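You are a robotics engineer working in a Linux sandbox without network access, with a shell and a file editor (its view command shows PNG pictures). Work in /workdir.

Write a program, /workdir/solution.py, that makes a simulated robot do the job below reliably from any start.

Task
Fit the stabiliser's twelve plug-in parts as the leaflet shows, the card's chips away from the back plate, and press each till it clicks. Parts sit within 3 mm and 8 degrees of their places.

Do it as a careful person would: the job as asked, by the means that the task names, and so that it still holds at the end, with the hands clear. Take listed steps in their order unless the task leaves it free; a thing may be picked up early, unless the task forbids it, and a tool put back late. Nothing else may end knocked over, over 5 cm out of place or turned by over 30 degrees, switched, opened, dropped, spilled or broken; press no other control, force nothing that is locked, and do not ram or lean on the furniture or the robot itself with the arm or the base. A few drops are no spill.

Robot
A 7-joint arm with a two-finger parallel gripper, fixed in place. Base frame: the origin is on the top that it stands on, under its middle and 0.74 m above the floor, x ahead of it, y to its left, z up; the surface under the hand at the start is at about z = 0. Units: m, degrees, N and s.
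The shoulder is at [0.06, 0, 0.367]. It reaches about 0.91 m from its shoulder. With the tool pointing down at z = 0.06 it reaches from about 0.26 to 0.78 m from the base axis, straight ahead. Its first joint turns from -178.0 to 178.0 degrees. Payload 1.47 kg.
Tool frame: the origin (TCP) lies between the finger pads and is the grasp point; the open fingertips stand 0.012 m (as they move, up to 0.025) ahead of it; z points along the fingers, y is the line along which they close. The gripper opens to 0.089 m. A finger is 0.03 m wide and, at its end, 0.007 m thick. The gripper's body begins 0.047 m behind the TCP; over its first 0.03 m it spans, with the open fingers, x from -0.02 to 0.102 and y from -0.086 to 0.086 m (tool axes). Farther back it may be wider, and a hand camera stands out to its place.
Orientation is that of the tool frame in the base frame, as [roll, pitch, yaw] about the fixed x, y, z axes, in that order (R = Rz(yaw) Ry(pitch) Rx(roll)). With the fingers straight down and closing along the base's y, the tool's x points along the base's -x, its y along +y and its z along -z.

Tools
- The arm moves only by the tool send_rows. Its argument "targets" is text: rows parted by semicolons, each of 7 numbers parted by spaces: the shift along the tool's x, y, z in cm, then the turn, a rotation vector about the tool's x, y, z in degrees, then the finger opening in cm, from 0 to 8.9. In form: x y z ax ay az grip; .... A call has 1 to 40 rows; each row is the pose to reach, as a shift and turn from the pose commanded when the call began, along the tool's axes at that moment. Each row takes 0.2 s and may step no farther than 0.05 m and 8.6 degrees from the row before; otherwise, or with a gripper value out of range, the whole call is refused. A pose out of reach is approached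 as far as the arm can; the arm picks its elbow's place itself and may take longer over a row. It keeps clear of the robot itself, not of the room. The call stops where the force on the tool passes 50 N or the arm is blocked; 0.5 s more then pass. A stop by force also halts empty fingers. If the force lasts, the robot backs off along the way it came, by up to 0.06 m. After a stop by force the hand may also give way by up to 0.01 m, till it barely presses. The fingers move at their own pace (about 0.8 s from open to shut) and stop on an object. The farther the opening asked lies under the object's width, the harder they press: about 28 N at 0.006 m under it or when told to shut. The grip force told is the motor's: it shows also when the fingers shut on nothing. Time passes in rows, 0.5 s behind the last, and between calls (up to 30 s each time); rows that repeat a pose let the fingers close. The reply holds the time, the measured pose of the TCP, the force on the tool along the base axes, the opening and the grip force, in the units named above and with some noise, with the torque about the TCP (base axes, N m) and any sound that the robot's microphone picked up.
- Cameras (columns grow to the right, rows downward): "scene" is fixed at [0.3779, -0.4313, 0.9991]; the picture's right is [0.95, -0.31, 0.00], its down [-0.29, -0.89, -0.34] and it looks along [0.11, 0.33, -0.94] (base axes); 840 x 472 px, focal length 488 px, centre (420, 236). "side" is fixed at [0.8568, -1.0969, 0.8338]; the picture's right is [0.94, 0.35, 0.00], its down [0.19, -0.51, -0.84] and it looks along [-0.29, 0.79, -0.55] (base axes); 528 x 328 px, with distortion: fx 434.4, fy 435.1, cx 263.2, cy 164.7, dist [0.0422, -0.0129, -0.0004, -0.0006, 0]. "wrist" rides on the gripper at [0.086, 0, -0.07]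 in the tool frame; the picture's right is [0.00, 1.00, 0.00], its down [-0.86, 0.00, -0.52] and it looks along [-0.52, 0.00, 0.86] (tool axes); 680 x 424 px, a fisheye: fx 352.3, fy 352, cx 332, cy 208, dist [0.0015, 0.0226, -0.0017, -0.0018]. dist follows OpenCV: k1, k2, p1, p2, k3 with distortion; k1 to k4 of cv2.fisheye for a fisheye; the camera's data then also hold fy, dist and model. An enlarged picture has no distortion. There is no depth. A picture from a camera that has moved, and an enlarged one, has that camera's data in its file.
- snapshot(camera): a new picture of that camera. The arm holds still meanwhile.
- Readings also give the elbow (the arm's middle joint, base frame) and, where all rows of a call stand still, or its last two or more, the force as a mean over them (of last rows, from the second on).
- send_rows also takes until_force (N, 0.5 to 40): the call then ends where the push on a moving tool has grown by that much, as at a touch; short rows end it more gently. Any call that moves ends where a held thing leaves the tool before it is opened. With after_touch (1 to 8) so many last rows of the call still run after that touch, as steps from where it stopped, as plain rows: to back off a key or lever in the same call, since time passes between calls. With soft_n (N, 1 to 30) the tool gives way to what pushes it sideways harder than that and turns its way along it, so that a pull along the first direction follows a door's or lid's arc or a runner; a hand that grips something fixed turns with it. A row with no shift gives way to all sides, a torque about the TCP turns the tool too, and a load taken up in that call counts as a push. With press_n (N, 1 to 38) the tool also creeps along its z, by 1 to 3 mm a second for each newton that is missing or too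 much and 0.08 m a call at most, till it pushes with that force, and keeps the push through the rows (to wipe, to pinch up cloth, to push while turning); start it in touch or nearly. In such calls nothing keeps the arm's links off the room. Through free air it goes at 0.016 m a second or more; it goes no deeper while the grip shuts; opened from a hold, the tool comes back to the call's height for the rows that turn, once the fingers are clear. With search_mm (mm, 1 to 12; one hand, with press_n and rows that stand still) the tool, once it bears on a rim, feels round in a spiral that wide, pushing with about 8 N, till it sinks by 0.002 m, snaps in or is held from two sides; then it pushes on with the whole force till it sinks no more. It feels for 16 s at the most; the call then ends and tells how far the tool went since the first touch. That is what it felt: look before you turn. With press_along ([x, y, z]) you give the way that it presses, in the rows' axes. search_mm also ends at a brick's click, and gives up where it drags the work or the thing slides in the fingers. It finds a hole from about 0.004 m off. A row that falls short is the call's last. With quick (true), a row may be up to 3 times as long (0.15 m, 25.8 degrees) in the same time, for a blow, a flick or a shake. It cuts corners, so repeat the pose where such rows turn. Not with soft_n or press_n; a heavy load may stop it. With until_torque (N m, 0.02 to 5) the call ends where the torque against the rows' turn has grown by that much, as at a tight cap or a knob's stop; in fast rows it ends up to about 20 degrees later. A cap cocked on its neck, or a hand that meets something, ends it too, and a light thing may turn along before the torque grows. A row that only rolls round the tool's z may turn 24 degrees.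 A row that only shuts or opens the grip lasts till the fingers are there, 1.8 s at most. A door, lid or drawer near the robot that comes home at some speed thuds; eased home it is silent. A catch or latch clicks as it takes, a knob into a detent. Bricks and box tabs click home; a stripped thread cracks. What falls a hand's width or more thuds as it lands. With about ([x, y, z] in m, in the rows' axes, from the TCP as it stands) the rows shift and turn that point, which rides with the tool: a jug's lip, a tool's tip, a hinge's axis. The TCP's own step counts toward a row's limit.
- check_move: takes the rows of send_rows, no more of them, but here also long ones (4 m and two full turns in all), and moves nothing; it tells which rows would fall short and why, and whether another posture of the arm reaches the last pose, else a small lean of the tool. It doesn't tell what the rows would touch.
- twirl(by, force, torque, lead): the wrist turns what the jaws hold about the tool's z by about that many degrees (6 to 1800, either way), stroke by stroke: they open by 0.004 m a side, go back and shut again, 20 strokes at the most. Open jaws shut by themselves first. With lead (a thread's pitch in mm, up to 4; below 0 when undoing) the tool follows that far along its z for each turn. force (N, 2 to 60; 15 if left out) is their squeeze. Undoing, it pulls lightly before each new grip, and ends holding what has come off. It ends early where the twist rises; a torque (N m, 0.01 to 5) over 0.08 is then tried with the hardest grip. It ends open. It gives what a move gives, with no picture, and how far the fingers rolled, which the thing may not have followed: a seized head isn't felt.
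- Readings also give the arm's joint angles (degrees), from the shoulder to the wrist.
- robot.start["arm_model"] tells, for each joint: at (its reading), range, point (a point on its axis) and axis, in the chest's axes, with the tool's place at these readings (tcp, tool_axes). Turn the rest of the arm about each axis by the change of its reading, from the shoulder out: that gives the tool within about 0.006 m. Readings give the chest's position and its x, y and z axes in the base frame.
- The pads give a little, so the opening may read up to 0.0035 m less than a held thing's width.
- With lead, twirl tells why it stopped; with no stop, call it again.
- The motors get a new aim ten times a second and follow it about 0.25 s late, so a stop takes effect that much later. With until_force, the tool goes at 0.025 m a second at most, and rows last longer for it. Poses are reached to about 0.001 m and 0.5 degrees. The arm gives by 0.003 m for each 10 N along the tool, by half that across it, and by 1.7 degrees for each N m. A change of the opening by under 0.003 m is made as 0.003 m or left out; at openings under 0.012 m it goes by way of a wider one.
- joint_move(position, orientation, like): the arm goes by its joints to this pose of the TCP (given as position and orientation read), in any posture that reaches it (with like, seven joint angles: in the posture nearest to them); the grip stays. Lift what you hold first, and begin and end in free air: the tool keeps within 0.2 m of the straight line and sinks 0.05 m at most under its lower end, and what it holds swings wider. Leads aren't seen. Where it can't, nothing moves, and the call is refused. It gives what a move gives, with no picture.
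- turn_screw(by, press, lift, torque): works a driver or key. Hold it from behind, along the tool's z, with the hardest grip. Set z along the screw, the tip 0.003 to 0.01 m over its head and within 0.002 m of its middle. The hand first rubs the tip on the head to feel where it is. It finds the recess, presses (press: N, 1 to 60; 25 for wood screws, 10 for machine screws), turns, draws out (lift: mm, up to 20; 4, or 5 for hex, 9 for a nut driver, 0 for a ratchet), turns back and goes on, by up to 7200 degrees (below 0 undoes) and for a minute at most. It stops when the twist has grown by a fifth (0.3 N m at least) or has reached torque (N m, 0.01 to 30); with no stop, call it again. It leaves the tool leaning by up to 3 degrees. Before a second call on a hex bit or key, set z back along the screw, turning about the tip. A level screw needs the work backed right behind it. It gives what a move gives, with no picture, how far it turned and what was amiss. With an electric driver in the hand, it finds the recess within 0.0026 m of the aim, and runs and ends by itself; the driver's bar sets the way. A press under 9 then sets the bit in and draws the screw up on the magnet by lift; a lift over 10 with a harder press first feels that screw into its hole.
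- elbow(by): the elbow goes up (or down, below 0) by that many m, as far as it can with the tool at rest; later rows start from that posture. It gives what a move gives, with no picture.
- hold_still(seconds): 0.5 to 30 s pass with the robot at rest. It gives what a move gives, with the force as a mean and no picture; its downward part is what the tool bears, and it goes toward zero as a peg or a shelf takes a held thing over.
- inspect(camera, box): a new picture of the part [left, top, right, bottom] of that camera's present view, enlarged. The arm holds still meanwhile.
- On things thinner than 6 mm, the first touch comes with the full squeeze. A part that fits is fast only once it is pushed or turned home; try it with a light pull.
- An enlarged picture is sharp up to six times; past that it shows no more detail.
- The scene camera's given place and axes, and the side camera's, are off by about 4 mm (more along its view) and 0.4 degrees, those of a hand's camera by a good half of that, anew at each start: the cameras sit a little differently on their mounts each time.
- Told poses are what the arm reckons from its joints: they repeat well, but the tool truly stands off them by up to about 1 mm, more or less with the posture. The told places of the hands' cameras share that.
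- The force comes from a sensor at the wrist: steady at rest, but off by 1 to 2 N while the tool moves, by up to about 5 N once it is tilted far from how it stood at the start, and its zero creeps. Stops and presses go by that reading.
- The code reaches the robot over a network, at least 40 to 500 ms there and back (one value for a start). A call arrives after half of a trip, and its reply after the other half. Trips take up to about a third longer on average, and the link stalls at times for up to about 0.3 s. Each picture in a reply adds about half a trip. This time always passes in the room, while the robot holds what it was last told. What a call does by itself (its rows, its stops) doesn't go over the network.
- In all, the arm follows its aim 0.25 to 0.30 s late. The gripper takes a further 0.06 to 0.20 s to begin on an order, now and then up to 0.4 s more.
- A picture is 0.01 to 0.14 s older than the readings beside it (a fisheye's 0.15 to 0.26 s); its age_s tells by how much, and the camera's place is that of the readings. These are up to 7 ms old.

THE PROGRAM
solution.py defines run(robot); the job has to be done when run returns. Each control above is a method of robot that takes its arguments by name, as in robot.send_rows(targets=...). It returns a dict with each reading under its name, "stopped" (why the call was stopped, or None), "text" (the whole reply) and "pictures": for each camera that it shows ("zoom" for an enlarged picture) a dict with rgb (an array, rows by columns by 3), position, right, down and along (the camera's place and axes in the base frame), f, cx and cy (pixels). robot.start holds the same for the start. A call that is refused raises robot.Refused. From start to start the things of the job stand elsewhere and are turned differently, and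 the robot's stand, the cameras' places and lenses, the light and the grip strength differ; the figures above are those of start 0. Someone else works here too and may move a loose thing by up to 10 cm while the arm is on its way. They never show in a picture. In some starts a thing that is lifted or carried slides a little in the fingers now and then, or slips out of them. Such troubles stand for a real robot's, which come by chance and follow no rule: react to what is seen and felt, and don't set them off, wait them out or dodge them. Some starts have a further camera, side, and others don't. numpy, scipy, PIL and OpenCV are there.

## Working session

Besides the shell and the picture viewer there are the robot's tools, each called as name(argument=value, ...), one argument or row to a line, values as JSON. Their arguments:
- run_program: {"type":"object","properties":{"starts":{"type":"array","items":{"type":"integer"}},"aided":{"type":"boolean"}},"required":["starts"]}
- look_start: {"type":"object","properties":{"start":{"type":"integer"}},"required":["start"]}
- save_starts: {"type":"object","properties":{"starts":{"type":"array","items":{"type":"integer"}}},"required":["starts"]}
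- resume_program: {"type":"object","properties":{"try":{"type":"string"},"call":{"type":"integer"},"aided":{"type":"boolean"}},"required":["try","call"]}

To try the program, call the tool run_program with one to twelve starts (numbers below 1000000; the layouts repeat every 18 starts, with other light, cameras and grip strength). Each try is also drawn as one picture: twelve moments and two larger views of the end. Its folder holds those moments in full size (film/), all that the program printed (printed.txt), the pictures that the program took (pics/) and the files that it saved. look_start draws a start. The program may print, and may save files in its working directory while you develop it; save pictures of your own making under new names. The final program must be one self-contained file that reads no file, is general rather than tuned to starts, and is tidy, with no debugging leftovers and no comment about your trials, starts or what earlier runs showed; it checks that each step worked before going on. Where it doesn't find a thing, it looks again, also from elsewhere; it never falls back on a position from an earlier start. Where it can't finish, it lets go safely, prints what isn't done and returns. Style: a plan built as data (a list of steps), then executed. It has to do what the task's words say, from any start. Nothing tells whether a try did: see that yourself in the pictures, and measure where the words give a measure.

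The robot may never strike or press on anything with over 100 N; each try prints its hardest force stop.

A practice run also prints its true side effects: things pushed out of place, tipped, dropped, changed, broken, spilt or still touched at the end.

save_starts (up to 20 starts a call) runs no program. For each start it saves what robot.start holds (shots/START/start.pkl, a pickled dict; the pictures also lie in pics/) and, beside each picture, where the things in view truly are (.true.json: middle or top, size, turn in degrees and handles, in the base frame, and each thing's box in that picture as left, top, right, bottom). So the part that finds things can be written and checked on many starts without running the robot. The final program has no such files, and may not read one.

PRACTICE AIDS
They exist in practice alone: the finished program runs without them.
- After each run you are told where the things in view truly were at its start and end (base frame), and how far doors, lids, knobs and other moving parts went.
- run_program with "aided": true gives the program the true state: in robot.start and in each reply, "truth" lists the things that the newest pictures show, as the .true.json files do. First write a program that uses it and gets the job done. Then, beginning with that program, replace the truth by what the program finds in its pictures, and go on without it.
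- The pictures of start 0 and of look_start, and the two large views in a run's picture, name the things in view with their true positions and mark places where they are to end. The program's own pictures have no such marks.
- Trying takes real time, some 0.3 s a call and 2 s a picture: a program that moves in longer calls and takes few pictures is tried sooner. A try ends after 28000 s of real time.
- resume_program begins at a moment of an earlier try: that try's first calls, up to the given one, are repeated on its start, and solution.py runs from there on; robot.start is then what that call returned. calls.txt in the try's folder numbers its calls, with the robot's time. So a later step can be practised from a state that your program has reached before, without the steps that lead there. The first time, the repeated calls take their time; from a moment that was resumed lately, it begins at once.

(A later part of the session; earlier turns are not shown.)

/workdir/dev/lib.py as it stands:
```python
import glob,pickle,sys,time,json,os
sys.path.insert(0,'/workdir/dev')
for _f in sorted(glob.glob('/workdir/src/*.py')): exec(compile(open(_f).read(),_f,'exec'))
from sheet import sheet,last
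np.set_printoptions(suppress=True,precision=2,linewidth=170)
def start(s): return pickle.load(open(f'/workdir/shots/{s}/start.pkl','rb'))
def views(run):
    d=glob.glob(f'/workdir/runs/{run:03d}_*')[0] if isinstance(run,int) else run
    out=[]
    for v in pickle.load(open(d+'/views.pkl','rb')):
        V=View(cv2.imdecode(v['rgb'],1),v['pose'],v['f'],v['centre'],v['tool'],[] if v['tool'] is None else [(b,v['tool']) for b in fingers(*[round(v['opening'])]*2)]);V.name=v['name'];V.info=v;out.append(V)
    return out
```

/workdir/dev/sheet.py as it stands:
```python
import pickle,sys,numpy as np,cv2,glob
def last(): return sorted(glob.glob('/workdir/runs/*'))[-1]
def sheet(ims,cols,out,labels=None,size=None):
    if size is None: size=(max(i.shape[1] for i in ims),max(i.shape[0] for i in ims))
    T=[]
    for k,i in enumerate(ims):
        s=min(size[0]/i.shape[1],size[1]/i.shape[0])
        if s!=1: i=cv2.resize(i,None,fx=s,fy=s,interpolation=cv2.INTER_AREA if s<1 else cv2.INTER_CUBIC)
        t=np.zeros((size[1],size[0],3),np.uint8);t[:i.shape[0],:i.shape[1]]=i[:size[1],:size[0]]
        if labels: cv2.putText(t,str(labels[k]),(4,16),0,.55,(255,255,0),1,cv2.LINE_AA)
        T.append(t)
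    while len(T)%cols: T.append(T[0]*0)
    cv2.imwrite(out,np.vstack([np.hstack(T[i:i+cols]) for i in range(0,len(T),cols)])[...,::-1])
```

```bash
cd /workdir; cat src/40_edges.py src/45_search.py src/50_room.py src/55_finding.py
```

```text
# --------------------------------------------------------------------------- fitting models to edges


@dataclass
class Edges:
    """Points on a body's edges as one view shows them, and what was found across each."""
    view: View
    points: np.ndarray          # in the body's frame
    pixels: np.ndarray
    normals: np.ndarray         # in the picture, pointing out of the body
    colours: np.ndarray         # on the inner side
    kinds: np.ndarray           # OUTLINE, CREASE or MARK
    scale: float = 1.0
    offsets: np.ndarray = None  # the places searched along the normals
    strength: np.ndarray = None


OUTLINE, CREASE, MARK = range(3)


def visible_edges(view, body, T, others=(), spacing=1.0):
    eye = apply(inv(T), view.eye)
    facing = (body.flanks * (eye - body.edges[:, :1])).sum(-1) > 0
    sharp = (body.flanks[:, 0] * body.flanks[:, 1]).sum(-1) < 0.85
    lines = body.edges[(facing[:, 0] != facing[:, 1]) | (facing.all(1) & sharp)]
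    plain = len(lines)
    lines = np.vstack([lines, np.reshape(body.marks, (-1, 2, 3))])
    lengths = np.linalg.norm(lines[:, 1] - lines[:, 0], axis=1)
    ends = np.cumsum(lengths)
    along = np.arange(spacing / 2, ends[-1], spacing)
    line = np.searchsorted(ends, along)
    direction = unit(lines[line, 1] - lines[line, 0])
    points = lines[line, 1] - direction * (ends[line] - along)[:, None]
    world = apply(T, points)
    pixels = view.project(world)
    tangent = view.project(apply(T, points + direction)) - pixels
    keep = view.shows(pixels, 4) & (view.scale(world) > 0) & (np.linalg.norm(tangent, axis=1) > 0.3 * view.scale(world))
    points, world, pixels, is_mark = points[keep], world[keep], pixels[keep], line[keep] >= plain
    normals = unit(tangent[keep]) @ [[0, 1], [-1, 0]]
    sides = cast(view, np.vstack([pixels - normals * .6, pixels + normals * .6]), [(body, T), *others])
    depth, colour, normal = (np.stack(np.split(a, 2), 1) for a in sides)
    distance = np.linalg.norm(world - view.eye, axis=1)
    gap = np.minimum(depth - distance[:, None], 1e4)
    inner = np.abs(gap).argmin(1)
    rows = np.arange(len(points))
    slack = 1.3 + 3 / view.scale(world)
    keep = (np.abs(gap[rows, inner]) < slack) & (gap.min(1) > -slack)
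    differs = colour[:, 0] != colour[:, 1]
    folds = (normal[:, 0] * normal[:, 1]).sum(1) < 0.85
    keep &= (differs | folds | is_mark) & np.isin(colour[rows, inner], body.colours)
    kinds = np.where(is_mark, MARK, np.where(differs, OUTLINE, CREASE))
    normals = normals * (1 - 2 * inner)[:, None]
    return Edges(view, points[keep], pixels[keep], normals[keep], colour[rows, inner][keep], kinds[keep])


def search_edges(edges, reach):
    """Fill in how much each place across the edges, up to `reach` pixels off, looks like one."""
    stride = max(1.0, reach / 24)
    count = int(reach / stride) + 4
    across = np.arange(-count, count + 1) * stride
    tangents = edges.normals @ [[0, 1], [-1, 0]]
    profile = 0
    for slide in (-2, -1, 0, 1, 2):
        at = (edges.pixels + tangents * slide * stride)[:, None] + edges.normals[:, None] * across[:, None]
        at = at.astype(np.float32)
        profile = profile + cv2.remap(edges.view.rgb, at[..., 0], at[..., 1], cv2.INTER_LINEAR,
                                      borderMode=cv2.BORDER_REPLICATE) / 5
    slope = gaussian_filter1d(profile, 0.9, axis=1, order=1)
    slope /= gaussian_filter1d(profile, 2.5, axis=1) + 12
    bright = slope.mean(-1)
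    step = np.sqrt(bright ** 2 + 3 * ((slope - bright[..., None]) ** 2).sum(-1))
    strength = np.minimum(step / 0.04, 1) * (1 + step)
    tints = tint(profile)
    for colour in set(edges.colours[edges.kinds == OUTLINE]):
        rows = (edges.colours == colour) & (edges.kinds == OUTLINE)
        like = likeness(tints[rows], colour)
        inside = np.roll(np.maximum(like, 0.75 * tinged(profile[rows], colour)), 3, 1)
        outside = np.roll(like, -3, 1)
        strength[rows] *= 0.3 + 0.7 * inside * (1 - 0.7 * outside)
    before, after = np.roll(step, 1, 1), np.roll(step, -1, 1)
    peak = (step >= before) & (step > after)
    fine = (after - before) / (2 * np.maximum(2 * step - before - after, 1e-9))
    edges.offsets = (across + np.clip(fine, -.5, .5) * stride)[:, 3:-3]
    edges.strength = np.where(peak, strength, 0)[:, 3:-3]
    return edges


def match(edges, pixels, sigma):
    """For edge points now at `pixels`: the way to the likeliest edge along the normal, and its merit."""
    misses = edges.offsets - ((pixels - edges.pixels) * edges.normals).sum(1)[:, None]
    merit = edges.strength * np.exp(-(misses / sigma) ** 2 / 2)
    best = merit.argmax(1)
    rows = np.arange(len(best))
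    return misses[rows, best], merit[rows, best]


def adjust(sets, project, spreads, reach, start=None):
    """Parameters (with the given prior spreads) that bring the edge sets onto what was found.

    project(x, i) gives the pixels of set i; reach is the search range in mm.
    """
    x = np.zeros(len(spreads)) if start is None else start.copy()
    scales = [e.scale for e in sets]
    base = [project(x, i) for i in range(len(sets))]
    slopes = [np.stack([((project(x + dx, i) - base[i]) * e.normals).sum(1) * 10
                        for dx in np.eye(len(x)) / 10], 1) for i, e in enumerate(sets)]
    for share in (.7, .5, .35, .25, .18, .13, .1, .1):
        H, g = np.diag(1 / np.square(spreads)), -x / np.square(spreads)
        for i, e in enumerate(sets):
            sigma = max(reach * share * scales[i], 1.2)
            miss, merit = match(e, project(x, i), sigma)
            weight = merit * np.where(e.kinds == OUTLINE, 1, 0.3) / (sigma ** 2 + miss ** 2)
            H += slopes[i].T * weight @ slopes[i]
            g += slopes[i].T @ (weight * miss)
        x += np.linalg.solve(H, g)
    return x


def read_edges(view, body, T, others, reach, spacing=1.0):
    edges = visible_edges(view, body, T, others(view), spacing)
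    if len(edges.points) < 6:
        return None
    edges.scale = np.median(view.scale(apply(T, edges.points)))
    return search_edges(edges, reach * edges.scale + 1)


def agreement(sets, T, kind=OUTLINE):
    """From 0 to 1, the share of the body's edges that the pictures bear out."""
    merits = [match(e, e.view.project(apply(T, e.points)), max(0.25 * e.scale, 1.2))[1][e.kinds == kind]
              for e in sets]
    merits = np.minimum(np.concatenate(merits + [[]]) / 0.7, 1)
    return merits.sum() / (len(merits) + 3)


def fit(views, body, T, others, freedom, spreads, reaches=(3, 1)):
    """The pose of a body that suits the views, and how well it does.

    freedom(T, x) is the pose that the parameters x make of T.
    """
    first, x, sets = T, np.zeros(len(spreads)), []
    for reach in reaches:
        spacing = max(1.0, body.radius / 25)
        sets = [e for e in (read_edges(v, body, T, others, reach, spacing) for v in views) if e]
        if not sets:
            return T, 0.0, sets
        x = adjust(sets, lambda x, i: sets[i].view.project(apply(freedom(first, x), sets[i].points)),
                   spreads, reach, x)
        T = freedom(first, x)
    return T, agreement(sets, T), sets


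def about(body, frame=np.eye(4)):
    """Freedom to shift along the frame's axes and to turn about the body's middle."""
    def freedom(T, x):
        pivot = pose(frame[:3, :3], apply(T, body.middle))
        return pivot @ twist(x) @ inv(pivot) @ T
    return freedom

# --------------------------------------------------------------------------- finding the chassis

PLAN_TINTS = {"green": (-0.15, 0.5), "mat": (0, 0.14), "wood": (0.4, 0.05), "": (0.4, 0.05),
              "yellow": (0.7, 0.4), "brass": (0.5, 0.2)}


def sample(image, pixels):
    pixels = np.asarray(pixels, np.float32)
    return cv2.remap(image, pixels[..., 0], pixels[..., 1], cv2.INTER_LINEAR, borderMode=cv2.BORDER_REPLICATE)


def level_grid(x, y, z, cell):
    x, y = np.meshgrid(np.arange(*x, cell), np.arange(*y, cell))
    return np.stack([x, y, np.full(x.shape, z)], -1)


def smoothed(view, point, size):
    """The picture, blurred by `size` mm at the point's distance."""
    return cv2.GaussianBlur(view.rgb, (0, 0), max(size * view.scale(point), 0.3))


def match_chassis(view, guess, extent, yaws, cell):
    """The chassis pose within `extent` of a guess whose plan best matches the picture's colours."""
    x, y = (-370, 370), (-200, 200)
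    if view.tool is not None:
        x, y = (-140, 140), (-115, 40)
    grid = level_grid(x, y, 20, cell)
    above = View(None, shift(z=5000) @ DOWN, 1000, np.zeros(2))
    colours = cast(above, above.project(grid).reshape(-1, 2), [(body, np.eye(4)) for body in SCENERY])[1]
    plan = np.array([PLAN_TINTS.get(c, (0, 0)) for c in colours], np.float32).reshape(*grid.shape[:2], 2)
    tints = tint(smoothed(view, guess[:3, 3], cell / 2))
    grid = level_grid(np.add(x, (-extent, extent)), np.add(y, (-extent, extent)), 20, cell)
    found = []
    for yaw in yaws:
        pixels = view.project(apply(guess @ turn(Z, yaw), grid))
        seen = np.where(view.shows(pixels)[..., None], sample(tints, pixels), tints.mean((0, 1)))
        scores = cv2.matchTemplate(seen + np.float32(1e-2) * np.sin(grid[..., :2], dtype=np.float32),
                                   plan, cv2.TM_CCOEFF_NORMED)
        _, best, _, place = cv2.minMaxLoc(scores)
        found.append((best, guess @ turn(Z, yaw) @ shift(*(np.multiply(place, cell) - extent))))
    return max(found, key=lambda pair: pair[0])


def colour_gains(views, things):
    """Gains for red, green and blue that give the mat its proper colour and brightness."""
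    found = []
    for view in views:
        height, width = view.rgb.shape[:2]
        pixels = level_grid((4, width - 4), (4, height - 4), 0, 9)[..., :2].reshape(-1, 2)
        on_mat = pixels[cast(view, pixels, things(view))[1] == "mat"].astype(int)
        found.append(cv2.blur(view.rgb, (5, 5))[on_mat[:, 1], on_mat[:, 0]])
    logs = np.log(np.vstack(found) + 4.0)
    mat = np.exp(np.median(logs - logs[:, 1:2], axis=0) + np.percentile(logs[:, 1], 65))
    return (MAT_COLOUR + 4) / mat


def balanced(rgb, gains):
    """The picture under the gains; overexposed places stay white."""
    return np.minimum(rgb * gains, 255 * gains.min()).astype(np.float32)


def fit_mount(views, chassis, told_mount):
    """The chassis pose and the wrist camera's error that together suit views of the circuit board."""
    stray = [0.3, 0.3, 0.3, 0.05, 0.05, 0.05]      # of each view on its own
    spreads = np.r_[10, 10, 0.3, 0.05, 0.05, 2, [2.5] * 3, [0.35] * 3, stray * len(views)]
    matches = [match_chassis(view, chassis, 12, (-1, 0, 1), 1.5)[1] for view in views]
    x = np.concatenate([np.zeros(12)] + [untwist(inv(chassis) @ T) for T in matches])

    def board(x, i):
        return chassis @ twist(x[:6]) @ twist(x[12 + 6 * i:18 + 6 * i])

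    def seen(x, i):
        return replace(views[i], pose=views[i].tool @ told_mount @ twist(x[6:12]))

    for reach in (5, 3.5, 2, 1):
        sets = [read_edges(seen(x, i), CIRCUIT_BOARD, board(x, i), lambda view: [(FRAME, chassis)], reach, 1.5)
                for i in range(len(views))]
        x = adjust(sets, lambda x, i: seen(x, i).project(apply(board(x, i), sets[i].points)), spreads, reach, x)
    fits = [agreement([replace(e, view=seen(x, i))], board(x, i)) for i, e in enumerate(sets)]
    return chassis @ twist(x[:6]), twist(x[6:12]), min(fits)

# --------------------------------------------------------------------------- clearance


def cloud(body, spacing):
    """Points that cover the faces and edges of a body."""
    lines = [np.linspace(a, b, int(np.linalg.norm(b - a) / spacing) + 2) for a, b in body.edges]
    points = np.vstack([*lines, body.surface(spacing * 1.5)[0]])
    return points[np.unique(np.round(points / spacing * 1.5), axis=0, return_index=True)[1]]


@functools.lru_cache(None)
def gripper_clouds(narrow, wide):
    """The gripper's pads, finely, and the rest of it, coarsely."""
    pads, links = fingers(narrow, wide)
    return cloud(pads, 2.5), np.vstack([cloud(links, 10), cloud(HAND, 12)])


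def place_all(poses, points):
    return points.astype(np.float32) @ poses[:, :3, :3].transpose(0, 2, 1).astype(np.float32) \
        + poses[:, None, :3, 3].astype(np.float32)


class Room:
    """The height of whatever stands at each square millimetre around the chassis."""
    CORNER, SIZE = np.array([-700, -500]), np.array([1400, 950])

    def __init__(self, chassis, things, heights=None):
        self.chassis, self.widened = chassis, {}
        self.heights = np.zeros(self.SIZE, np.float32) if heights is None else heights.copy()
        for body, T in things:
            for solid in body.solids:
                self.draw(solid.moved(shift(*-self.CORNER) @ inv(chassis) @ T))

    def plus(self, things):
        return Room(self.chassis, things, self.heights)

    def draw(self, solid):
        low = np.clip(np.floor(solid.points[:, :2].min(0)), 0, self.SIZE - 1).astype(int)
        high = np.clip(np.ceil(solid.points[:, :2].max(0)), 0, self.SIZE - 1).astype(int) + 1
        x, y = np.mgrid[low[0]:high[0], low[1]:high[1]]
        inside = np.zeros(x.shape, np.uint8)
        corners = np.round(solid.points[:, 1::-1] - low[::-1]).astype(np.int32)
        cv2.fillConvexPoly(inside, cv2.convexHull(corners), 1)
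        top = np.full(x.shape, solid.points[:, 2].max())
        for a, b, c, d in solid.planes[solid.planes[:, 2] > 0.3]:
            top = np.minimum(top, -(a * x + b * y + d) / c)
        self.heights[x, y] = np.maximum(self.heights[x, y], top * inside)

    def headroom(self, points, margin):
        """Height of points over all that lies within `margin` of them sideways."""
        if margin not in self.widened:
            disc = cv2.getStructuringElement(cv2.MORPH_ELLIPSE if 1 < margin < 8 else cv2.MORPH_RECT,
                                             (2 * margin + 1,) * 2)
            self.widened[margin] = cv2.dilate(self.heights, disc)
        back = inv(self.chassis).astype(np.float32)
        local = points @ back[:3, :3].T + back[:3, 3]
        cell = np.clip(np.rint(local[..., :2]).astype(np.int32) - self.CORNER, 0, self.SIZE - 1)
        return local[..., 2] - self.widened[margin][cell[..., 0], cell[..., 1]]

    def gap(self, tools, openings, margin=1, stride=1):
        """How far the gripper could sink from each pose, keeping `margin` from things beside it."""
        pads, rest = (points[::stride] for points in gripper_clouds(*map(round, openings)))
        gaps = [np.minimum(self.headroom(place_all(some, pads), margin).min(1),
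                           self.headroom(place_all(some, rest), margin + 7).min(1) - 3)
                for some in np.array_split(tools, len(tools) // 500 + 1)]
        return np.concatenate(gaps)

    def arm_gap(self, arm, joints):
        return self.headroom(arm.balls(joints), ARM_RADIUS).min(1) - ARM_RADIUS

# --------------------------------------------------------------------------- finding a part

RESTS = np.array([np.eye(4), turn(X, 180), turn(X, 90), turn(X, -90), turn(Y, 90), turn(Y, -90)])


class Backdrop:
    """A grid of pixels, and what is known to show there."""

    def __init__(self, view, pixels, places, things, cell):
        found = cast(view, pixels.reshape(-1, 2), things)
        self.distance, self.known = (a.reshape(pixels.shape[:2]) for a in found[:2])
        self.open = view.shows(pixels) & (self.distance > np.linalg.norm(places - view.eye, axis=-1) - 30)
        self.rgb = sample(smoothed(view, np.reshape(places, (-1, 3)).mean(0), 0.6 * cell), pixels)

    def evidence(self, colour):
        """From -1 to 1, how much each pixel speaks for an unknown thing of that colour."""
        darkest, brightest = GREYS[colour][2:] if colour in GREYS else (0, 999)
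        light = self.rgb.mean(-1)
        most = np.clip(np.minimum(light - darkest, brightest - light) / 25 + 0.6, 0, 1)
        most[self.known == "mixed"] *= 0.4
        alike = np.isin(self.known, [colour, *LOOK_ALIKES.get(colour, [])])
        most[cv2.dilate(alike.astype(np.uint8), np.ones((3, 3))) > 0] = -0.05
        like = np.maximum(likeness(tint(self.rgb), colour), 0.55 * tinged(self.rgb, colour))
        return np.minimum(2 * like - 1, most) * self.open


def likely_places(part, backdrops, grid, taken, count=5):
    """Where a plan of the bench best shows a patch of the part's colour and size.

    taken: places, each with a radius, that do not come into question.
    """
    speaks = sum(b.evidence(part.colour) for b in backdrops) / np.maximum(sum(b.open for b in backdrops), 1)
    speaks = np.maximum(speaks, -0.1)
    cell = np.linalg.norm(grid[0, 1] - grid[0, 0])
    size = np.sqrt(part.body.area) / cell
    score = cv2.GaussianBlur(speaks, (0, 0), size / 4) - cv2.GaussianBlur(speaks, (0, 0), size)
    for place, radius in taken:
        score[np.linalg.norm((grid - place)[..., :2], axis=-1) < radius] = 0
    places = []
    while len(places) < count and score.max() > 0.1:
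        places.append(grid[np.unravel_index(score.argmax(), score.shape)])
        score[np.linalg.norm(grid - places[-1], axis=-1) < max(part.body.radius, 20)] = 0
    return places


class Silhouettes:
    """Scores poses of a body by how much of its colours they cover in some views of a place."""

    def __init__(self, body, views, near, things):
        self.body, self.maps, self.sharp = body, [], []
        cell = max(body.radius / 25, 0.7)
        self.points, self.normals, colours, self.areas = body.surface(3 * cell)
        self.names, self.layers = np.unique(colours, return_inverse=True)
        for view in views:
            step = cell * view.scale(near)
            corner = view.project(near) - 60 * step
            pixels = corner + step * level_grid((0, 121), (0, 121), 0, 1)[..., :2]
            backdrop = Backdrop(view, pixels, near, things(view), cell)
            layers = np.array([backdrop.evidence(name) for name in self.names])
            free = np.where(backdrop.open, backdrop.distance, 0)
            self.sharp.append((view, pixels.reshape(-1, 2), layers.reshape(len(layers), -1), free.ravel()))
            layers = np.maximum(layers, np.minimum(layers.max(0), -0.2))    # one colour may hide another
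            layers = np.array([cv2.GaussianBlur(layer, (0, 0), 1.2) for layer in layers])
            self.maps.append((view, corner, step, layers, free))

    def covered(self, poses):
        """For each pose, the area that speaks for it less the area that speaks against it."""
        world, gain = place_all(poses, self.points), 0
        for view, corner, step, layers, free in self.maps:
            sight = unit(view.eye - place_all(poses, self.body.middle[None])) @ poses[:, :3, :3]
            shown = np.maximum(sight[:, 0] @ self.normals.T, 0) * self.areas
            cell = np.clip(np.rint((view.project(world) - corner) / step), 0, 120).astype(int)
            shown *= np.linalg.norm(world - view.eye, axis=-1) < free[cell[..., 1], cell[..., 0]] + 2
            gain += (layers[self.layers, cell[..., 1], cell[..., 0]] * shown).sum(1)
        return gain

    def cover(self, T):
        """From -1 to 1, how well the colours bear the pose out in the view where they do so least."""
        shares = []
        for view, pixels, layers, free in self.sharp:
            distance, colours, _ = cast(view, pixels, [(self.body, T)])
            shown = np.flatnonzero(distance < free + 1)
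            if len(shown) > 0.3 * np.isfinite(distance).sum():
                shares.append(layers[np.searchsorted(self.names, colours[shown]), shown].mean())
        return min(shares, default=-1)

    def climb(self, poses, axes, steps):
        """Each pose moved, about and along the given ones of the six axes, to cover the most."""
        moves = np.vstack([np.zeros(6), np.eye(6)[axes], -np.eye(6)[axes]])
        for step in steps:
            sizes = np.repeat([step, step * 60 / self.body.radius], 3)
            middles = np.array([shift(*m) for m in place_all(poses, self.body.middle[None])[:, 0]])
            trials = middles[:, None] @ np.array([twist(m * sizes) for m in moves]) @ (inv(middles) @ poses)[:, None]
            gains = self.covered(trials.reshape(-1, 4, 4)).reshape(len(poses), -1)
            poses = trials[np.arange(len(poses)), gains.argmax(1)]
        return poses


def distinct(part, poses, angle, count=999):
    """The first of the poses that are turned at least that far from one another."""
    kept = []
    for T in poses:
        if len(kept) < count and all(part.angle(T, other) > angle for other in kept):
            kept.append(T)
    return np.array(kept)


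@functools.lru_cache(None)
def attitudes(part, tumbled):
    """The ways a part may lie: flat on a side or, if tumbled, anyhow."""
    if tumbled:
        return distinct(part, map(pose, Rotation.random(500, random_state=0).as_matrix()), 24)
    return distinct(part, [turn(Z, yaw) @ rest for rest in RESTS for yaw in range(0, 360, 30)], 10)


@dataclass
class Sighting:
    pose: np.ndarray
    outline: float = 0.0    # the share of its outline that shows
    merit: float = 0.0      # what counts in choosing among poses
    cover: float = 0.0      # the share of its silhouette that has its colours


LYING = (4, 4, 0.7, 0.6, 0.6, 10)       # how far a fit may stray: shifts, then turns
SLIGHTLY = (2, 2, 0.7, 1.5, 1.5, 2)
ANYHOW = (4, 4, 4, 10, 10, 10)


def refine(part, views, T, things, spreads, frame=np.eye(4), reaches=(3, 2, 1)):
    """A pose fitted to the edges in the views."""
    T, outline, sets = fit(views, part.body, T, things, about(part.body, frame), spreads, reaches)
    inner = agreement(sets, T, CREASE) / 3 + agreement(sets, T, MARK)
    return Sighting(T, outline, outline + inner / 2 + 0.04 * (T[2, 2] > 0.95))


def identify(part, views, near, bench):
    """The likeliest pose of a loose part near a place."""
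    body = part.body
    things = functools.partial(bench.in_sight, without=part)
    silhouettes = Silhouettes(body, views, near, things)
    core = silhouettes.points - 1.5 * silhouettes.normals

    def settled(T, spreads, doubt=0.0):
        sighting = refine(part, views, T, things, spreads)
        sunk = -bench.bare_room.headroom(apply(sighting.pose, core), 0).min()
        return replace(sighting, merit=sighting.merit - doubt - np.clip(0.05 * sunk, 0, 0.3))

    def middles(poses):
        return place_all(poses, body.middle[None])[:, 0]

    def laid(poses):
        poses[:, 2, 3] += bench.ground(middles(poses)) - place_all(poses, body.points)[..., 2].min(1)
        return poses

    def best(poses, angle, count):
        gains = silhouettes.covered(poses)
        order = np.argsort(-gains)
        return distinct(part, poses[order[:max((gains > 0.6 * gains.max()).sum(), 1)]], angle, count)

    def roughly(tumbled):
        poses = attitudes(part, tumbled).copy()
        poses[:, :2, 3] = near[:2] - middles(poses)[:, :2]
        poses = silhouettes.climb(laid(poses), [0, 1, 5], (4, 4, 3, 2))
        return silhouettes.climb(laid(poses), [0, 1, 5], (3, 2, 2, 1, 1, .6, .6))

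    def nested(T):
        sighting = refine(part, views, T, things, SLIGHTLY)
        sighting.pose[2, 3] = T[2, 3]
        return replace(sighting, merit=sighting.merit + 0.1)

    found = [nested(T) for T in (bench.chassis @ nest for nest in part.nests) if np.hypot(*(T[:2, 3] - near[:2])) < 25]
    found += [settled(T, LYING) for T in best(roughly(False), 30, 6)]
    if part.pose is not None:
        found.append(settled(part.pose, LYING if np.abs(part.pose[2, :3]).max() > 0.99 else ANYHOW))
    choice = max(found, key=lambda s: s.merit)
    if choice.outline < 0.8 and np.ptp([view.eye for view in views], axis=0).max() > 30:
        poses = np.vstack([best(roughly(True), 15, 20), [choice.pose]])
        poses = silhouettes.climb(poses, list(range(6)), (3, 3, 2, 2, 1.5, 1.5, 1, 1, 1, .6, .6, .6))
        choice = max([choice] + [settled(T, ANYHOW, 0.08) for T in best(poses, 25, 6)], key=lambda s: s.merit)
    choice.cover = silhouettes.cover(choice.pose)
    return choice
```

```bash
cd /workdir; cat dev/replay.py dev/pics.py; ls runs
```

```text
from lib import *
from pics import files
import re
class Run:
    def __init__(s,run):
        s.d=glob.glob(f'/workdir/runs/{run}*')[0];s.M=files(run)
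        s.cks=sorted(int(re.findall(r'ck(\d+)',f)[0]) for f in glob.glob(s.d+'/ck*.pkl'))
        s.lines={int(l.split()[0]):l for l in open(s.d+'/spy.txt')}
    def ck(s,call):
        c=[k for k in s.cks if k<call];return pickle.load(open(f'{s.d}/ck{c[-1] if c else s.cks[0]}.pkl','rb'))
    def bench(s,call):
        c=s.ck(call);b=Bench(leaflet_parts())
        for p,(T,f) in zip(b.parts,c['parts']): p.pose,p.fitted=T,f
        b.set_chassis(c['chassis']);return b
    def arm(s):
        a=object.__new__(Arm);a.__dict__.update(s.ck(0)['arm']);return a
    def view(s,call):
        c=s.ck(call);f=s.M[call];j=json.load(open(f[:-3]+'json'));cam='wrist' if 'wrist' in s.lines[call] else 'scene'
        told=camera_pose(j);v=View(balanced(cv2.imread(f)[...,::-1],c['gains'][cam]),told@c['err'][cam],j['f'],np.array([j['cx'],j['cy']]))
        if cam=='wrist':
            k=call
            while ' w=' not in s.lines.get(k,' w=89/'): k-=1
            w=round(float(re.findall(r' w=([-\d.]+)/',s.lines.get(k,' w=89/'))[0]))
            v.tool=told@inv(c['told']);v.robot=[(b,v.tool) for b in fingers(w,w)]
        return v
def overlay(v,body,T,things=()):
    im=np.clip(v.rgb,0,255).astype('u1').copy();e=visible_edges(v,body,T,things,.5)
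    for p,k in zip(e.pixels,e.kinds): cv2.circle(im,tuple(map(int,p)),1,((255,0,255),(0,255,255),(255,255,0))[k],-1)
    return im
def part_of(b,name): return [p for p in b.parts if p.name==name][0]
"""pics.py RUN call call ... : sheet of the pictures taken at those calls"""
import sys,glob,cv2,re
sys.path.insert(0,'/workdir/dev')
from sheet import sheet
def files(run):
    d=glob.glob(f'/workdir/runs/{run}*')[0]
    calls=[int(l.split()[0]) for l in open(d+'/spy.txt') if ' inspect ' in l]
    F=sorted(glob.glob(d+'/pics/*_zoom.png'),key=lambda f:int(re.findall(r'(\d+)_zoom',f)[0]))
    return dict(zip(calls,F[len(F)-len(calls):] if len(F)>len(calls) else F))
if __name__=='__main__':
    M=files(sys.argv[1]);C=[int(c) for c in sys.argv[2:]]
    if len(C)==2 and C[1]<0: C=[c for c in M if C[0]<=c<=-C[1]]
    sheet([cv2.imread(M[c])[...,::-1] for c in C],min(len(C),4),'/workdir/dev/out.png',C,(380,340))
002_start0
004_start0
005_start26
006_start2
007_start2
008_start0
008_start6
009_start1
009_start3
009_start4
009_start7
009_start8
009_start9
010_start1
011_start1
012_start1
013_start1
014_start2
015_start2
016_start2
017_start2
018_start2
019_start2
020_start2
021_start2
022_start2
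022_start5
```

View /workdir/start0/pics/000_scene.png

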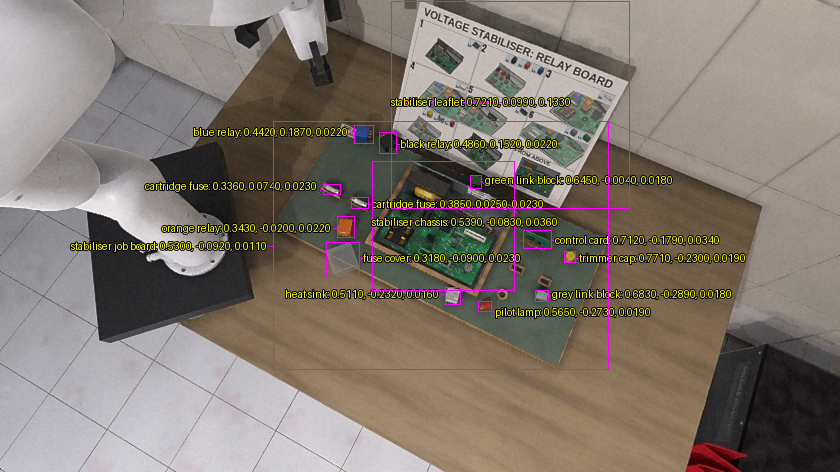

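```bash
cd /workdir; cut -c1-170 runs/022_start5/log.txt | head -120
```

```text
  45  survey; missing []
  45 FUSE COVER real 62
  53  study True ['0.94/1.13/0.91', '0.93/1.12/0.88'] at [-215.1 -123.    21.5] up [ 0  0 10] truth-est [-1.3  0.6  1.9]
  53  move seat cost 1.8 w 54 16 16 lean -11 -10 tip [ 0.  -0.3  9.5]
  56  glance 0.59 [0.6 0.2 0.1]
  63  picked 54.3 24N
  67  in hand 0.64 [ 1.5  0.8 -0.1] -0.2 used [-0.1 -0.3 -0.1] truth-est [-0.2  0.3  0.5]
  68  socket [-0.7 -0.5 -0.4 -0.  -0.  -0. ]
  73    *  F=[-0.6, 5.0, 7.4] w=54.3/23.9   [0.0011, 0.0001, -0.0006]
  73  release; off seat [-0.2  0.3 -0.3] [-0.6  5.   7.4]
  75  press home
  78    *  F=[-9.0, -5.5, 29.0] w=0.0/18.7 snap  
  79 SAID fuse cover: the arm fell short of its aim
  81 FUSE COVER real 134
  94  study False ['0.81/0.70/0.01', '0.79/0.68/0.01', '0.72/0.61/0.01', '0.71/0.61/-0.06'] at [-71.6 -60.4  34.3] up [ 0  0 10] truth-est [-2.2  0.9  0.8]
 104  survey; missing []
 120  study False ['0.25/-0.01/0.29', '0.52/0.21/0.33', '0.47/0.23/0.33', '0.31/0.06/0.33'] at [-184.4  195.5   44.2] up [ 7 -2  7] truth-est [ 108.8 -255.8   -8.8]
 121 GAVE UP
 123 CONTROL CARD real 199
 130  study True ['0.80/1.09/0.43', '0.72/0.99/0.34'] at [189.5  55.6  33.9] up [ 0  0 10] truth-est [-2.1  0.8 -0.2]
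 130  move seat cost 1.0 w 1.8 16 16 lean 2 0 tip [ 0.   0.  26.5]
 133  glance 0.85 [-1.1  0.   0. ]
 140 SAID control card: the fingers did not close on it
 142 CONTROL CARD real 223
 148  study True ['0.85/1.12/0.33', '0.76/1.02/0.30'] at [189.9  55.7  33.8] up [ 0  1 10] truth-est [-2.6  0.7 -0.2]
 148  move seat cost 1.0 w 1.8 16 16 lean 3 0 tip [ 0.   0.  26.5]
 151  glance 0.77 [-0.4 -0.3  0. ]
 159  picked 2.0 21N
 163  in hand 0.73 [ 0.3  0.7 -0.6] 1.6 used [-1.4 -0.8 -1.3] truth-est [-1.6 -0.4 -3.9]
 164  socket [-0.1  0.6 -0.3 -0.   0.  -0. ]
 169    *  F=[-1.3, 0.1, 0.6] w=2.0/20.9 snap sank [0.0004, 0.0028, -0.0044]
 169  release; off seat [0.4 1.6 4.1] [-1.3  0.1  0.6]
 173  seated True 0.86 [ 0.3  0.6  1.5 -2.4  0.5 -0.1] truth-est [-1.   2.8  0.8]
 173 GREEN LINK BLOCK real 268
 180  study True ['0.97/1.09/0.98', '0.91/1.04/0.96'] at [208.8 105.9  18. ] up [ 0 10  0] truth-est [-1.9  1.6 -0.4]
 180  move lying cost 10.6 w 23 16 16 lean 11 10 tip [-0.2 -1.  11.5]
 184  glance 0.96 [ 0.2  0.4 -0.1]
 189  picked 23.1 25N
 193  in hand 0.80 [-1.2  1.1 -0.8] 0.9 used [-0.4 -0.1 -0.4] truth-est [ 0.6  0.3 -0. ]
 195  release; at [  15.2 -173.   -15.8] [-0.2 -0.4  0. ]
 197 GREEN LINK BLOCK real 301
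 207  study True ['0.77/0.91/0.83', '0.67/0.81/0.75', '0.72/0.86/0.75'] at [   1.6 -250.9    6.9] up [ 0 10  0] truth-est [-2.1  1.  -0. ]
 207  move upright cost 9.8 w 22 16 16 lean -26 65 tip [ 0.   0.9 15.4]
 211  glance 0.79 [-1.1 -1.5  0.1]
 219  picked 22.4 24N
 224  in hand 0.65 [-0.1  1.1 -0.7] -0.5 used [ 0.  -0.3  0. ] truth-est [0.1 0.7 0.1]
 226  release; at [   4.7 -178.5  -22.9] [-1.3  0.8 -1. ]
 228 GREEN LINK BLOCK real 346
 235  study True ['0.94/1.14/0.50', '0.95/1.14/0.49'] at [   1.6 -250.2   11.7] up [ 0  0 10] truth-est [-1.1  1.2  0.2]
 235  move seat cost 0.5 w 13 16 16 lean 1 0 tip [ 0.  0. 11.]
 238  glance 0.92 [ 0.4  0.  -0.1]
 246  picked 13.3 25N
 250  in hand 0.82 [ 1.5  1.1 -0.2] 0.2 used [-0.2 -0.2 -0.2] truth-est [-1.9  0.8 -0.6]
 251  socket [ 0.4 -0.3 -0.4  0.  -0.  -0. ]
 256    *  F=[0.4, 0.6, 0.3] w=12.7/24.9 snap sank [-0.0009, 0.0005, -0.0061]
 256  release; off seat [-0.   0.3  0.4] [0.4 0.6 0.3]
 263  seated True 0.91 [-0.  -0.   0.1  0.3  0.2 -0.1] truth-est [-1.9  0.8  0.4]
 263 GREY LINK BLOCK real 394
 269  study True ['0.90/1.02/0.84', '0.87/1.00/0.74'] at [  18.3 -119.8   17.6] up [ 0 10  0] truth-est [-1.7  0.9  0.3]
 269  move lying cost 11.7 w 23 16 16 lean -4 -5 tip [12.2  1.9 11.5]
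 272  glance 0.88 [-0.   0.  -0.1]
 280  picked 23.1 25N
 284  in hand 0.89 [ 1.9 -0.8  0.2] -3.6 used [-0.  -0.4 -0. ] truth-est [-0.8 -0.1 -0.2]
 286  release; at [ -30.9 -173.8  -16.5] [ 0.  -0.9  0.7]
 288 GREY LINK BLOCK real 426
 295  study True ['0.96/1.08/0.98', '0.98/1.10/0.83'] at [   0.9 -251.8    6.2] up [  0 -10   0] truth-est [-1.5  0.9  0.7]
 295  move upright cost 11.0 w 17 16 16 lean 65 -25 tip [ -0.  -10.9   9.9]
 295 SAID grey link block: the arm does not reach there
 297 GREY LINK BLOCK real 436
 304  study True ['0.80/0.92/0.90', '0.87/0.99/0.69'] at [   1.1 -252.3    6.4] up [  0 -10   0] truth-est [-1.7  1.4  0.5]
 304  move upright cost 15.9 w 17 16 16 lean -24 65 tip [-0.  -0.9 15.4]
 310  glance 0.97 [-0.5 -0.6  0. ]
 318  picked 17.2 25N
 323  in hand 0.78 [-0.1  1.3 -1. ] 1.2 used [ 0.  -0.1  0. ] truth-est [0.2 0.5 0.7]
 325  release; at [ -42.1 -178.4  -23.4] [-1.1  1.1 -0.9]
 327 GREY LINK BLOCK real 474
 335  study True ['0.94/1.12/0.76', '0.97/1.14/0.58'] at [   1.9 -251.4   11.5] up [ 0  0 10] truth-est [-1.4  1.4  0.4]
 335  move seat cost 0.3 w 13 16 16 lean -1 0 tip [ 0.  0. 10.]
 338  glance 0.95 [ 0.2  0.2 -0.1]
 346  picked 13.3 25N
 350  in hand 0.84 [ 1.   1.  -0.1] 0.8 used [-0.2 -0.2 -0.2] truth-est [-1.4  1.  -0.3]
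 351  socket [ 0.2 -0.1 -0.5  0.   0.   0. ]
 353    *  F=[0.2, -0.6, 0.8] w=13.3/25.1 snap sank [-0.0003, 0.0006, -0.0057]
 353  release; off seat [-0.3  0.4  0.3] [ 0.2 -0.6  0.8]
 357  seated True 0.91 [ 0.4 -0.2 -0.   0.   1.1 -0.4] truth-est [-1.7  1.1  0.3]
 357 TRIMMER CAP real 510
 364  study True ['0.91/1.10/0.94', '0.96/1.17/0.95'] at [235.8  23.3  19. ] up [ 0  0 10] truth-est [-2.2  1.4 -0.5]
 364  move seat cost 2.7 w 19.4 16 16 lean 5 5 tip [ 0.2 -0.   3.6]
 368  glance 0.94 [-0.4  0.5 -0.1]
 376  picked 19.6 25N
 380  in hand 0.77 [ 1.   0.6 -0.2] 0.9 used [-0.3 -0.4 -0.3] truth-est [-0.2  0.7  0.3]
 381  socket [ 0.6  0.2 -0.4  0.   0.   0. ]
 383    *  F=[0.7, 0.3, 0.1] w=19.6/24.7 snap sank [-0.0008, 0.0005, -0.011]
 383  release; off seat [ 0.1  1.4 -1. ] [0.7 0.3 0.1]
 387  seated True 0.91 [ 0.8  0.3  0.2  0.5 -0.3  0.1] truth-est [-1.4  1.6  0.7]
 387 HEAT SINK real 547
 393  study True ['0.94/1.50/1.00', '0.87/1.50/0.97'] at [ 127.6 -124.7   16.3] up [ 0 10  0] truth-est [-2.   1.6 -0.6]
 393  move lying cost 9.5 w 27.8 16 16 lean -1 0 tip [-0. -2. 13.]
 396  glance 0.85 [ 0.1 -0.2 -0.1]
 404  picked 27.9 25N
 408  in hand 0.67 [ 0.7  0.9 -0.1] 1.6 used [-0.5 -0.3 -0.4] truth-est [-1.2  0.8 -0.8]
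 410  release; at [ -29.3 -222.   -17.8] [-0.1 -0.4 -0.1]
 412 HEAT SINK real 574
 418  study True ['0.96/1.50/0.97', '0.83/1.43/0.87'] at [   0.2 -250.5    4.8] up [ 0 10  0] truth-est [-1.7  1.5  0.1]
 418  move upright cost 11.6 w 27.8 16 16 lean 65 -25 tip [ 0.  11.3  8.8]
 418 SAID heat sink: the arm does not reach there
 420 HEAT SINK real 582
 426  study True ['0.96/1.54/0.99', '0.84/1.45/0.78'] at [   0.6 -251.3    4.2] up [ 1 10  0] truth-est [-2.1  2.3  0.7]
 426  move lying cost 16.5 w 26 16 16 lean 3 0 tip [ 0.  1. 13.]
 431  glance 0.97 [0.2 1.2 0.1]
 439  picked 26.0 25N
 442  in hand 0.85 [ 1.6 -0.5  0.1] -1.7 used [-0.1 -0.5 -0.1] truth-est [-1.2 -0.5  0.8]
 444  release; at [ -29.9 -212.7  -18.3] [-0.1 -0.6 -0.2]
 446 HEAT SINK real 616
 453  study True ['0.97/1.58/0.99', '0.92/1.54/0.85'] at [   1.3 -251.2    4.4] up [  0 -10   0] truth-est [-1.9  1.3  0.5]
 453  move upright cost 11.5 w 27.8 16 16 lean 69 -20 tip [ 0.  11.6  9.8]
 453 SAID heat sink: the arm does not reach there
 455 HEAT SINK real 625
 461  study True ['0.88/1.47/0.86', '0.83/1.45/0.85'] at [   1.4 -251.2    4.8] up [  0 -10   0] truth-est [-2.   1.2  0.2]
 461  move lying cost 16.1 w 26 16 16 lean -1 0 tip [-0. -2. 13.]
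```

```bash
cd /workdir; awk '($1>=68 && $1<=80) || ($1>=130 && $1<=173)' runs/022_start5/spy.txt | cut -c1-190; sed -n '121,175p' runs/022_start5/log.txt | cut -c1-150
```

```text
68 inspect {'camera': 'wrist', 'box': [193, 57, 478, 345]}
69 send_rows 3 {'until_force': 5} t=134.5 p=[422.5 210.4  75. ] F=[-0.4, 0.0, -0.2] w=54.3/24.3   
70 send_rows 2 {} t=135.8 p=[423.7 210.5  75.3] F=[-0.4, -0.1, -0.1] w=54.3/25.1   
71 send_rows 2 {} t=137.2 p=[423.6 211.3  75.3] F=[-0.5, 0.0, -0.1] w=54.3/24.6   
72 send_rows 2 {} t=138.7 p=[423.1 210.6  75.5] F=[-0.2, 0.2, -0.2] w=54.3/25.1   
73 send_rows 8 {'press_n': 24, 'search_mm': 4} t=157.4 p=[423.4 211.6  54.4] F=[-0.6, 5.0, 7.4] w=54.3/23.9   [0.0011, 0.0001, -0.0006]
74 send_rows 2 {} t=159.7 p=[423.4 211.6  54.5] F=[-0.3, -0.2, 0.0] w=70.5/0.0   
75 send_rows 5 {} t=161.7 p=[420.3 207.7  95.3] F=[-0.2, -0.4, -0.1] w=70.5/0.0   
76 send_rows 3 {} t=163.3 p=[421.2 212.6 109.3] F=[0.2, -0.2, -0.1] w=0.0/18.2   
77 send_rows 20 {'until_force': 3} t=168.6 p=[421.4 212.   72.1] F=[0.1, -0.5, 0.2] w=0.0/19.6  stopped in row 20: the force on the tool changed by as much as was asked 
78 send_rows 8 {'press_n': 30} t=171.3 p=[421.5 212.1  70.6] F=[-9.0, -5.5, 29.0] w=0.0/18.7 snap  
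79 send_rows 5 {} t=173.2 p=[420.9 211.4 102.8] F=[0.1, -0.4, -0.2] w=0.0/18.2   
80 send_rows 2 {} t=174.8 p=[421.  211.5 102.7] F=[0.1, -0.3, -0.2] w=6.0/0.0   
130 inspect {'camera': 'wrist', 'box': [254, 58, 424, 210]}
131 send_rows 20 {} t=291.2 p=[681.6 325.1 107.6] F=[0.3, -0.4, -0.2] w=17.9/0.0   
132 hold_still  {'seconds': 0.5} t=292.7 p=[681.6 325.  107.7] F=[0.2, -0.3, -0.3] w=17.9/0.1   
133 inspect {'camera': 'wrist', 'box': [247, 112, 436, 279]}
134 send_rows 2 {} t=294.8 p=[680.9 326.3  92.6] F=[0.2, -0.5, -0.2] w=17.9/0.0   
135 send_rows 7 {'until_force': 5} t=297.1 p=[681.3 327.1  64.8] F=[0.3, -0.5, -0.4] w=17.9/0.0   
136 send_rows 2 {} t=298.5 p=[680.4 327.1  64.7] F=[0.3, -0.6, -0.3] w=17.9/0.2   
137 send_rows 2 {} t=299.9 p=[680.4 327.2  64.7] F=[0.3, -0.5, -0.5] w=17.9/0.0   
138 send_rows 2 {} t=301.4 p=[680.9 326.7  64.3] F=[0.2, -0.7, -0.2] w=17.9/0.1   
139 send_rows 4 {'until_force': 3} t=303.3 p=[680.6 328.1  62.6] F=[0.2, -0.6, -0.2] w=17.9/0.0   
140 send_rows 2 {} t=305.1 p=[680.8 326.3  62.4] F=[0.2, -3.3, -0.1] w=5.6/23.4   
141 send_rows 2 {} t=307.1 p=[680.6 327.9  62.9] F=[0.2, -0.5, -0.2] w=12.0/0.0   
142 send_rows 5 {} t=309.1 p=[680.2 326.1 109.5] F=[0.3, -0.1, -0.4] w=12.0/0.0   
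143 send_rows 2 {} t=311.1 p=[650.7 323.6 129.1] F=[0.2, -0.7, -0.4] w=88.8/0.0   
144 hold_still  {'seconds': 0.5} t=312.6 p=[650.6 323.6 129.1] F=[0.2, -0.7, -0.4] w=88.8/0.0   
145 inspect {'camera': 'wrist', 'box': [235, 38, 430, 225]}
146 send_rows 16 {} t=317.8 p=[678.9 324.3 134.2] F=[0.0, -0.8, -0.6] w=88.8/0.1   
147 hold_still  {'seconds': 0.5} t=319.3 p=[678.9 324.2 134.3] F=[0.1, -0.8, -0.5] w=88.8/0.0   
148 inspect {'camera': 'wrist', 'box': [233, 42, 429, 210]}
149 send_rows 15 {} t=325.8 p=[682.3 325.1 107.6] F=[0.1, -0.6, -0.4] w=17.5/0.0   
150 hold_still  {'seconds': 0.5} t=327.2 p=[682.3 325.1 107.6] F=[0.3, -0.7, -0.3] w=17.5/0.1   
151 inspect {'camera': 'wrist', 'box': [250, 112, 439, 279]}
152 send_rows 2 {} t=329.5 p=[681.9 324.7  92.7] F=[0.1, -0.6, -0.4] w=17.5/0.0   
153 send_rows 8 {'until_force': 5} t=332.1 p=[682.2 326.8  65.2] F=[0.1, -0.5, -0.3] w=17.5/0.1   
154 send_rows 2 {} t=333.5 p=[682.2 325.9  64.1] F=[0.2, -0.5, -0.4] w=17.5/0.0   
155 send_rows 2 {} t=334.9 p=[681.9 327.2  65.3] F=[0.0, -0.4, -0.1] w=17.5/0.1   
156 send_rows 2 {} t=336.4 p=[682.  325.7  64.2] F=[0.3, -0.5, -0.2] w=17.5/0.1   
157 send_rows 4 {'until_force': 3} t=338.2 p=[681.7 326.1  62.9] F=[0.0, -0.6, -0.4] w=17.5/0.1   
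158 send_rows 2 {} t=339.9 p=[682.8 326.4  65. ] F=[0.7, -0.2, 2.1] w=2.0/21.1   
159 send_rows 5 {} t=341.9 p=[681.5 324.4  86.9] F=[0.1, -0.8, -0.8] w=2.0/20.9   
160 send_rows 1 {} t=343.1 p=[681.2 325.2  93.7] F=[0.0, -0.5, -0.5] w=2.0/21.7   
161 send_rows 9 {} t=345.9 p=[563.4 280.6  95.2] F=[0.0, -0.4, -0.6] w=2.0/21.1   
162 hold_still  {'seconds': 0.5} t=347.3 p=[563.5 280.7  95.3] F=[0.1, -0.5, -0.5] w=2.0/21.6   
163 inspect {'camera': 'wrist', 'box': [209, 131, 479, 395]}
164 inspect {'camera': 'wrist', 'box': [204, 65, 470, 312]}
165 send_rows 3 {'until_force': 5} t=350.2 p=[565.9 280.5  84.9] F=[0.5, 1.9, 0.0] w=2.0/21.1   
166 send_rows 2 {} t=351.6 p=[566.  281.   84.3] F=[-0.1, 2.3, 1.3] w=2.0/21.4   
167 send_rows 2 {} t=353.0 p=[565.9 280.5  84.3] F=[1.3, 3.4, 0.6] w=2.0/20.8   
168 send_rows 2 {} t=354.4 p=[566.1 280.1  84.4] F=[2.1, 3.7, 0.1] w=2.0/21.5   
169 send_rows 8 {'press_n': 24, 'search_mm': 4} t=358.4 p=[566.8 283.4  77.6] F=[-1.3, 0.1, 0.6] w=2.0/20.9 snap stopped in row 8: it sank and bears again, or is held from two sides [0.0004,
170 send_rows 2 {} t=360.1 p=[566.9 283.5  77.5] F=[0.1, -0.1, -0.2] w=17.9/0.1   
171 send_rows 5 {} t=362.1 p=[566.5 286.  122.1] F=[-0.2, -0.3, -0.1] w=17.9/0.2   
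172 hold_still  {'seconds': 0.5} t=363.6 p=[567.3 286.1 122.2] F=[-0.1, -0.5, 0.0] w=17.9/0.1   
173 inspect {'camera': 'wrist', 'box': [244, 102, 446, 278]}
 464  glance 0.96 [ 0.5 -0.2 -0. ]
 472  picked 26.0 25N
 475  in hand 0.81 [ 0.2 -1.7 -0.6] 0.5 used [-0.5 -0.5 -0.5] truth-est [-0.6  0.9 -0.3]
 477  release; at [ -29.8 -221.3  -17.9] [-0.5 -0.7  0. ]
 479 HEAT SINK real 654
 486  study True ['0.96/1.57/0.99', '0.89/1.52/0.90'] at [   0.6 -249.5    5. ] up [ 0 10  0] truth-est [-2.2  1.6 -0. ]
 486  move upright cost 11.3 w 27.8 16 16 lean 54 -35 tip [-0.  -8.8 11.7]
 486 SAID heat sink: the arm does not reach there
 487 GAVE UP
 489 PILOT LAMP real 663
 496  study True ['0.91/1.07/0.74', '0.93/1.09/0.61'] at [  82.4 -149.1   18.8] up [ 0 10  0] truth-est [-1.6  1.7  0. ]
 496  move upright cost 9.2 w 16 16 16 lean 55 -35 tip [-7.7  0.  12.3]
 500  glance 0.97 [ 0.4  0.5 -0.1]
 505  picked 15.6 24N
 510  in hand 0.69 [ 2.2 -1.  -0.5] -0.9 used [ 0.1 -0.5  0.1] truth-est [ 0.  -1.1  0. ]
 512  release; at [ 127.9 -253.   -22.8] [-0.7 -0.1 -0.6]
 514 PILOT LAMP real 693
 521  study True ['0.53/0.63/0.43', '0.95/1.15/0.50'] at [ 122.1 -292.5   12.6] up [ 0  0 10] truth-est [-1.3  1.3  0.1]
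 521  move seat cost 1.0 w 16 16 16 lean 0 0 tip [ 0.   0.  10.3]
 524  glance 0.91 [ 0.1  0.1 -0.1]
 529  picked 15.6 25N
 533  in hand 0.45 [-0.4  0.6 -0.3] 0.4 0.60 [-2.   0.5  1.1] -0.4 used [0. 0. 0.] truth-est [-1.1 -0.1 -0.1]
 534  socket [-0.2 -0.6 -0.6  0.   0.   0.1]
 539    *  F=[-0.4, 0.2, 0.1] w=15.6/25.3 snap sank [-0.0003, 0.0001, -0.0061]
 539  release; off seat [-1.1  0.9 -0.1] [-0.4  0.2  0.1]
 543  seated True 0.84 [-0.1 -1.1 -0.9 -0.7 -0.2 -0.3] truth-est [-2.1  1.   0.4]
 546 SAID All twelve parts are fitted.
 546 END real 732
```

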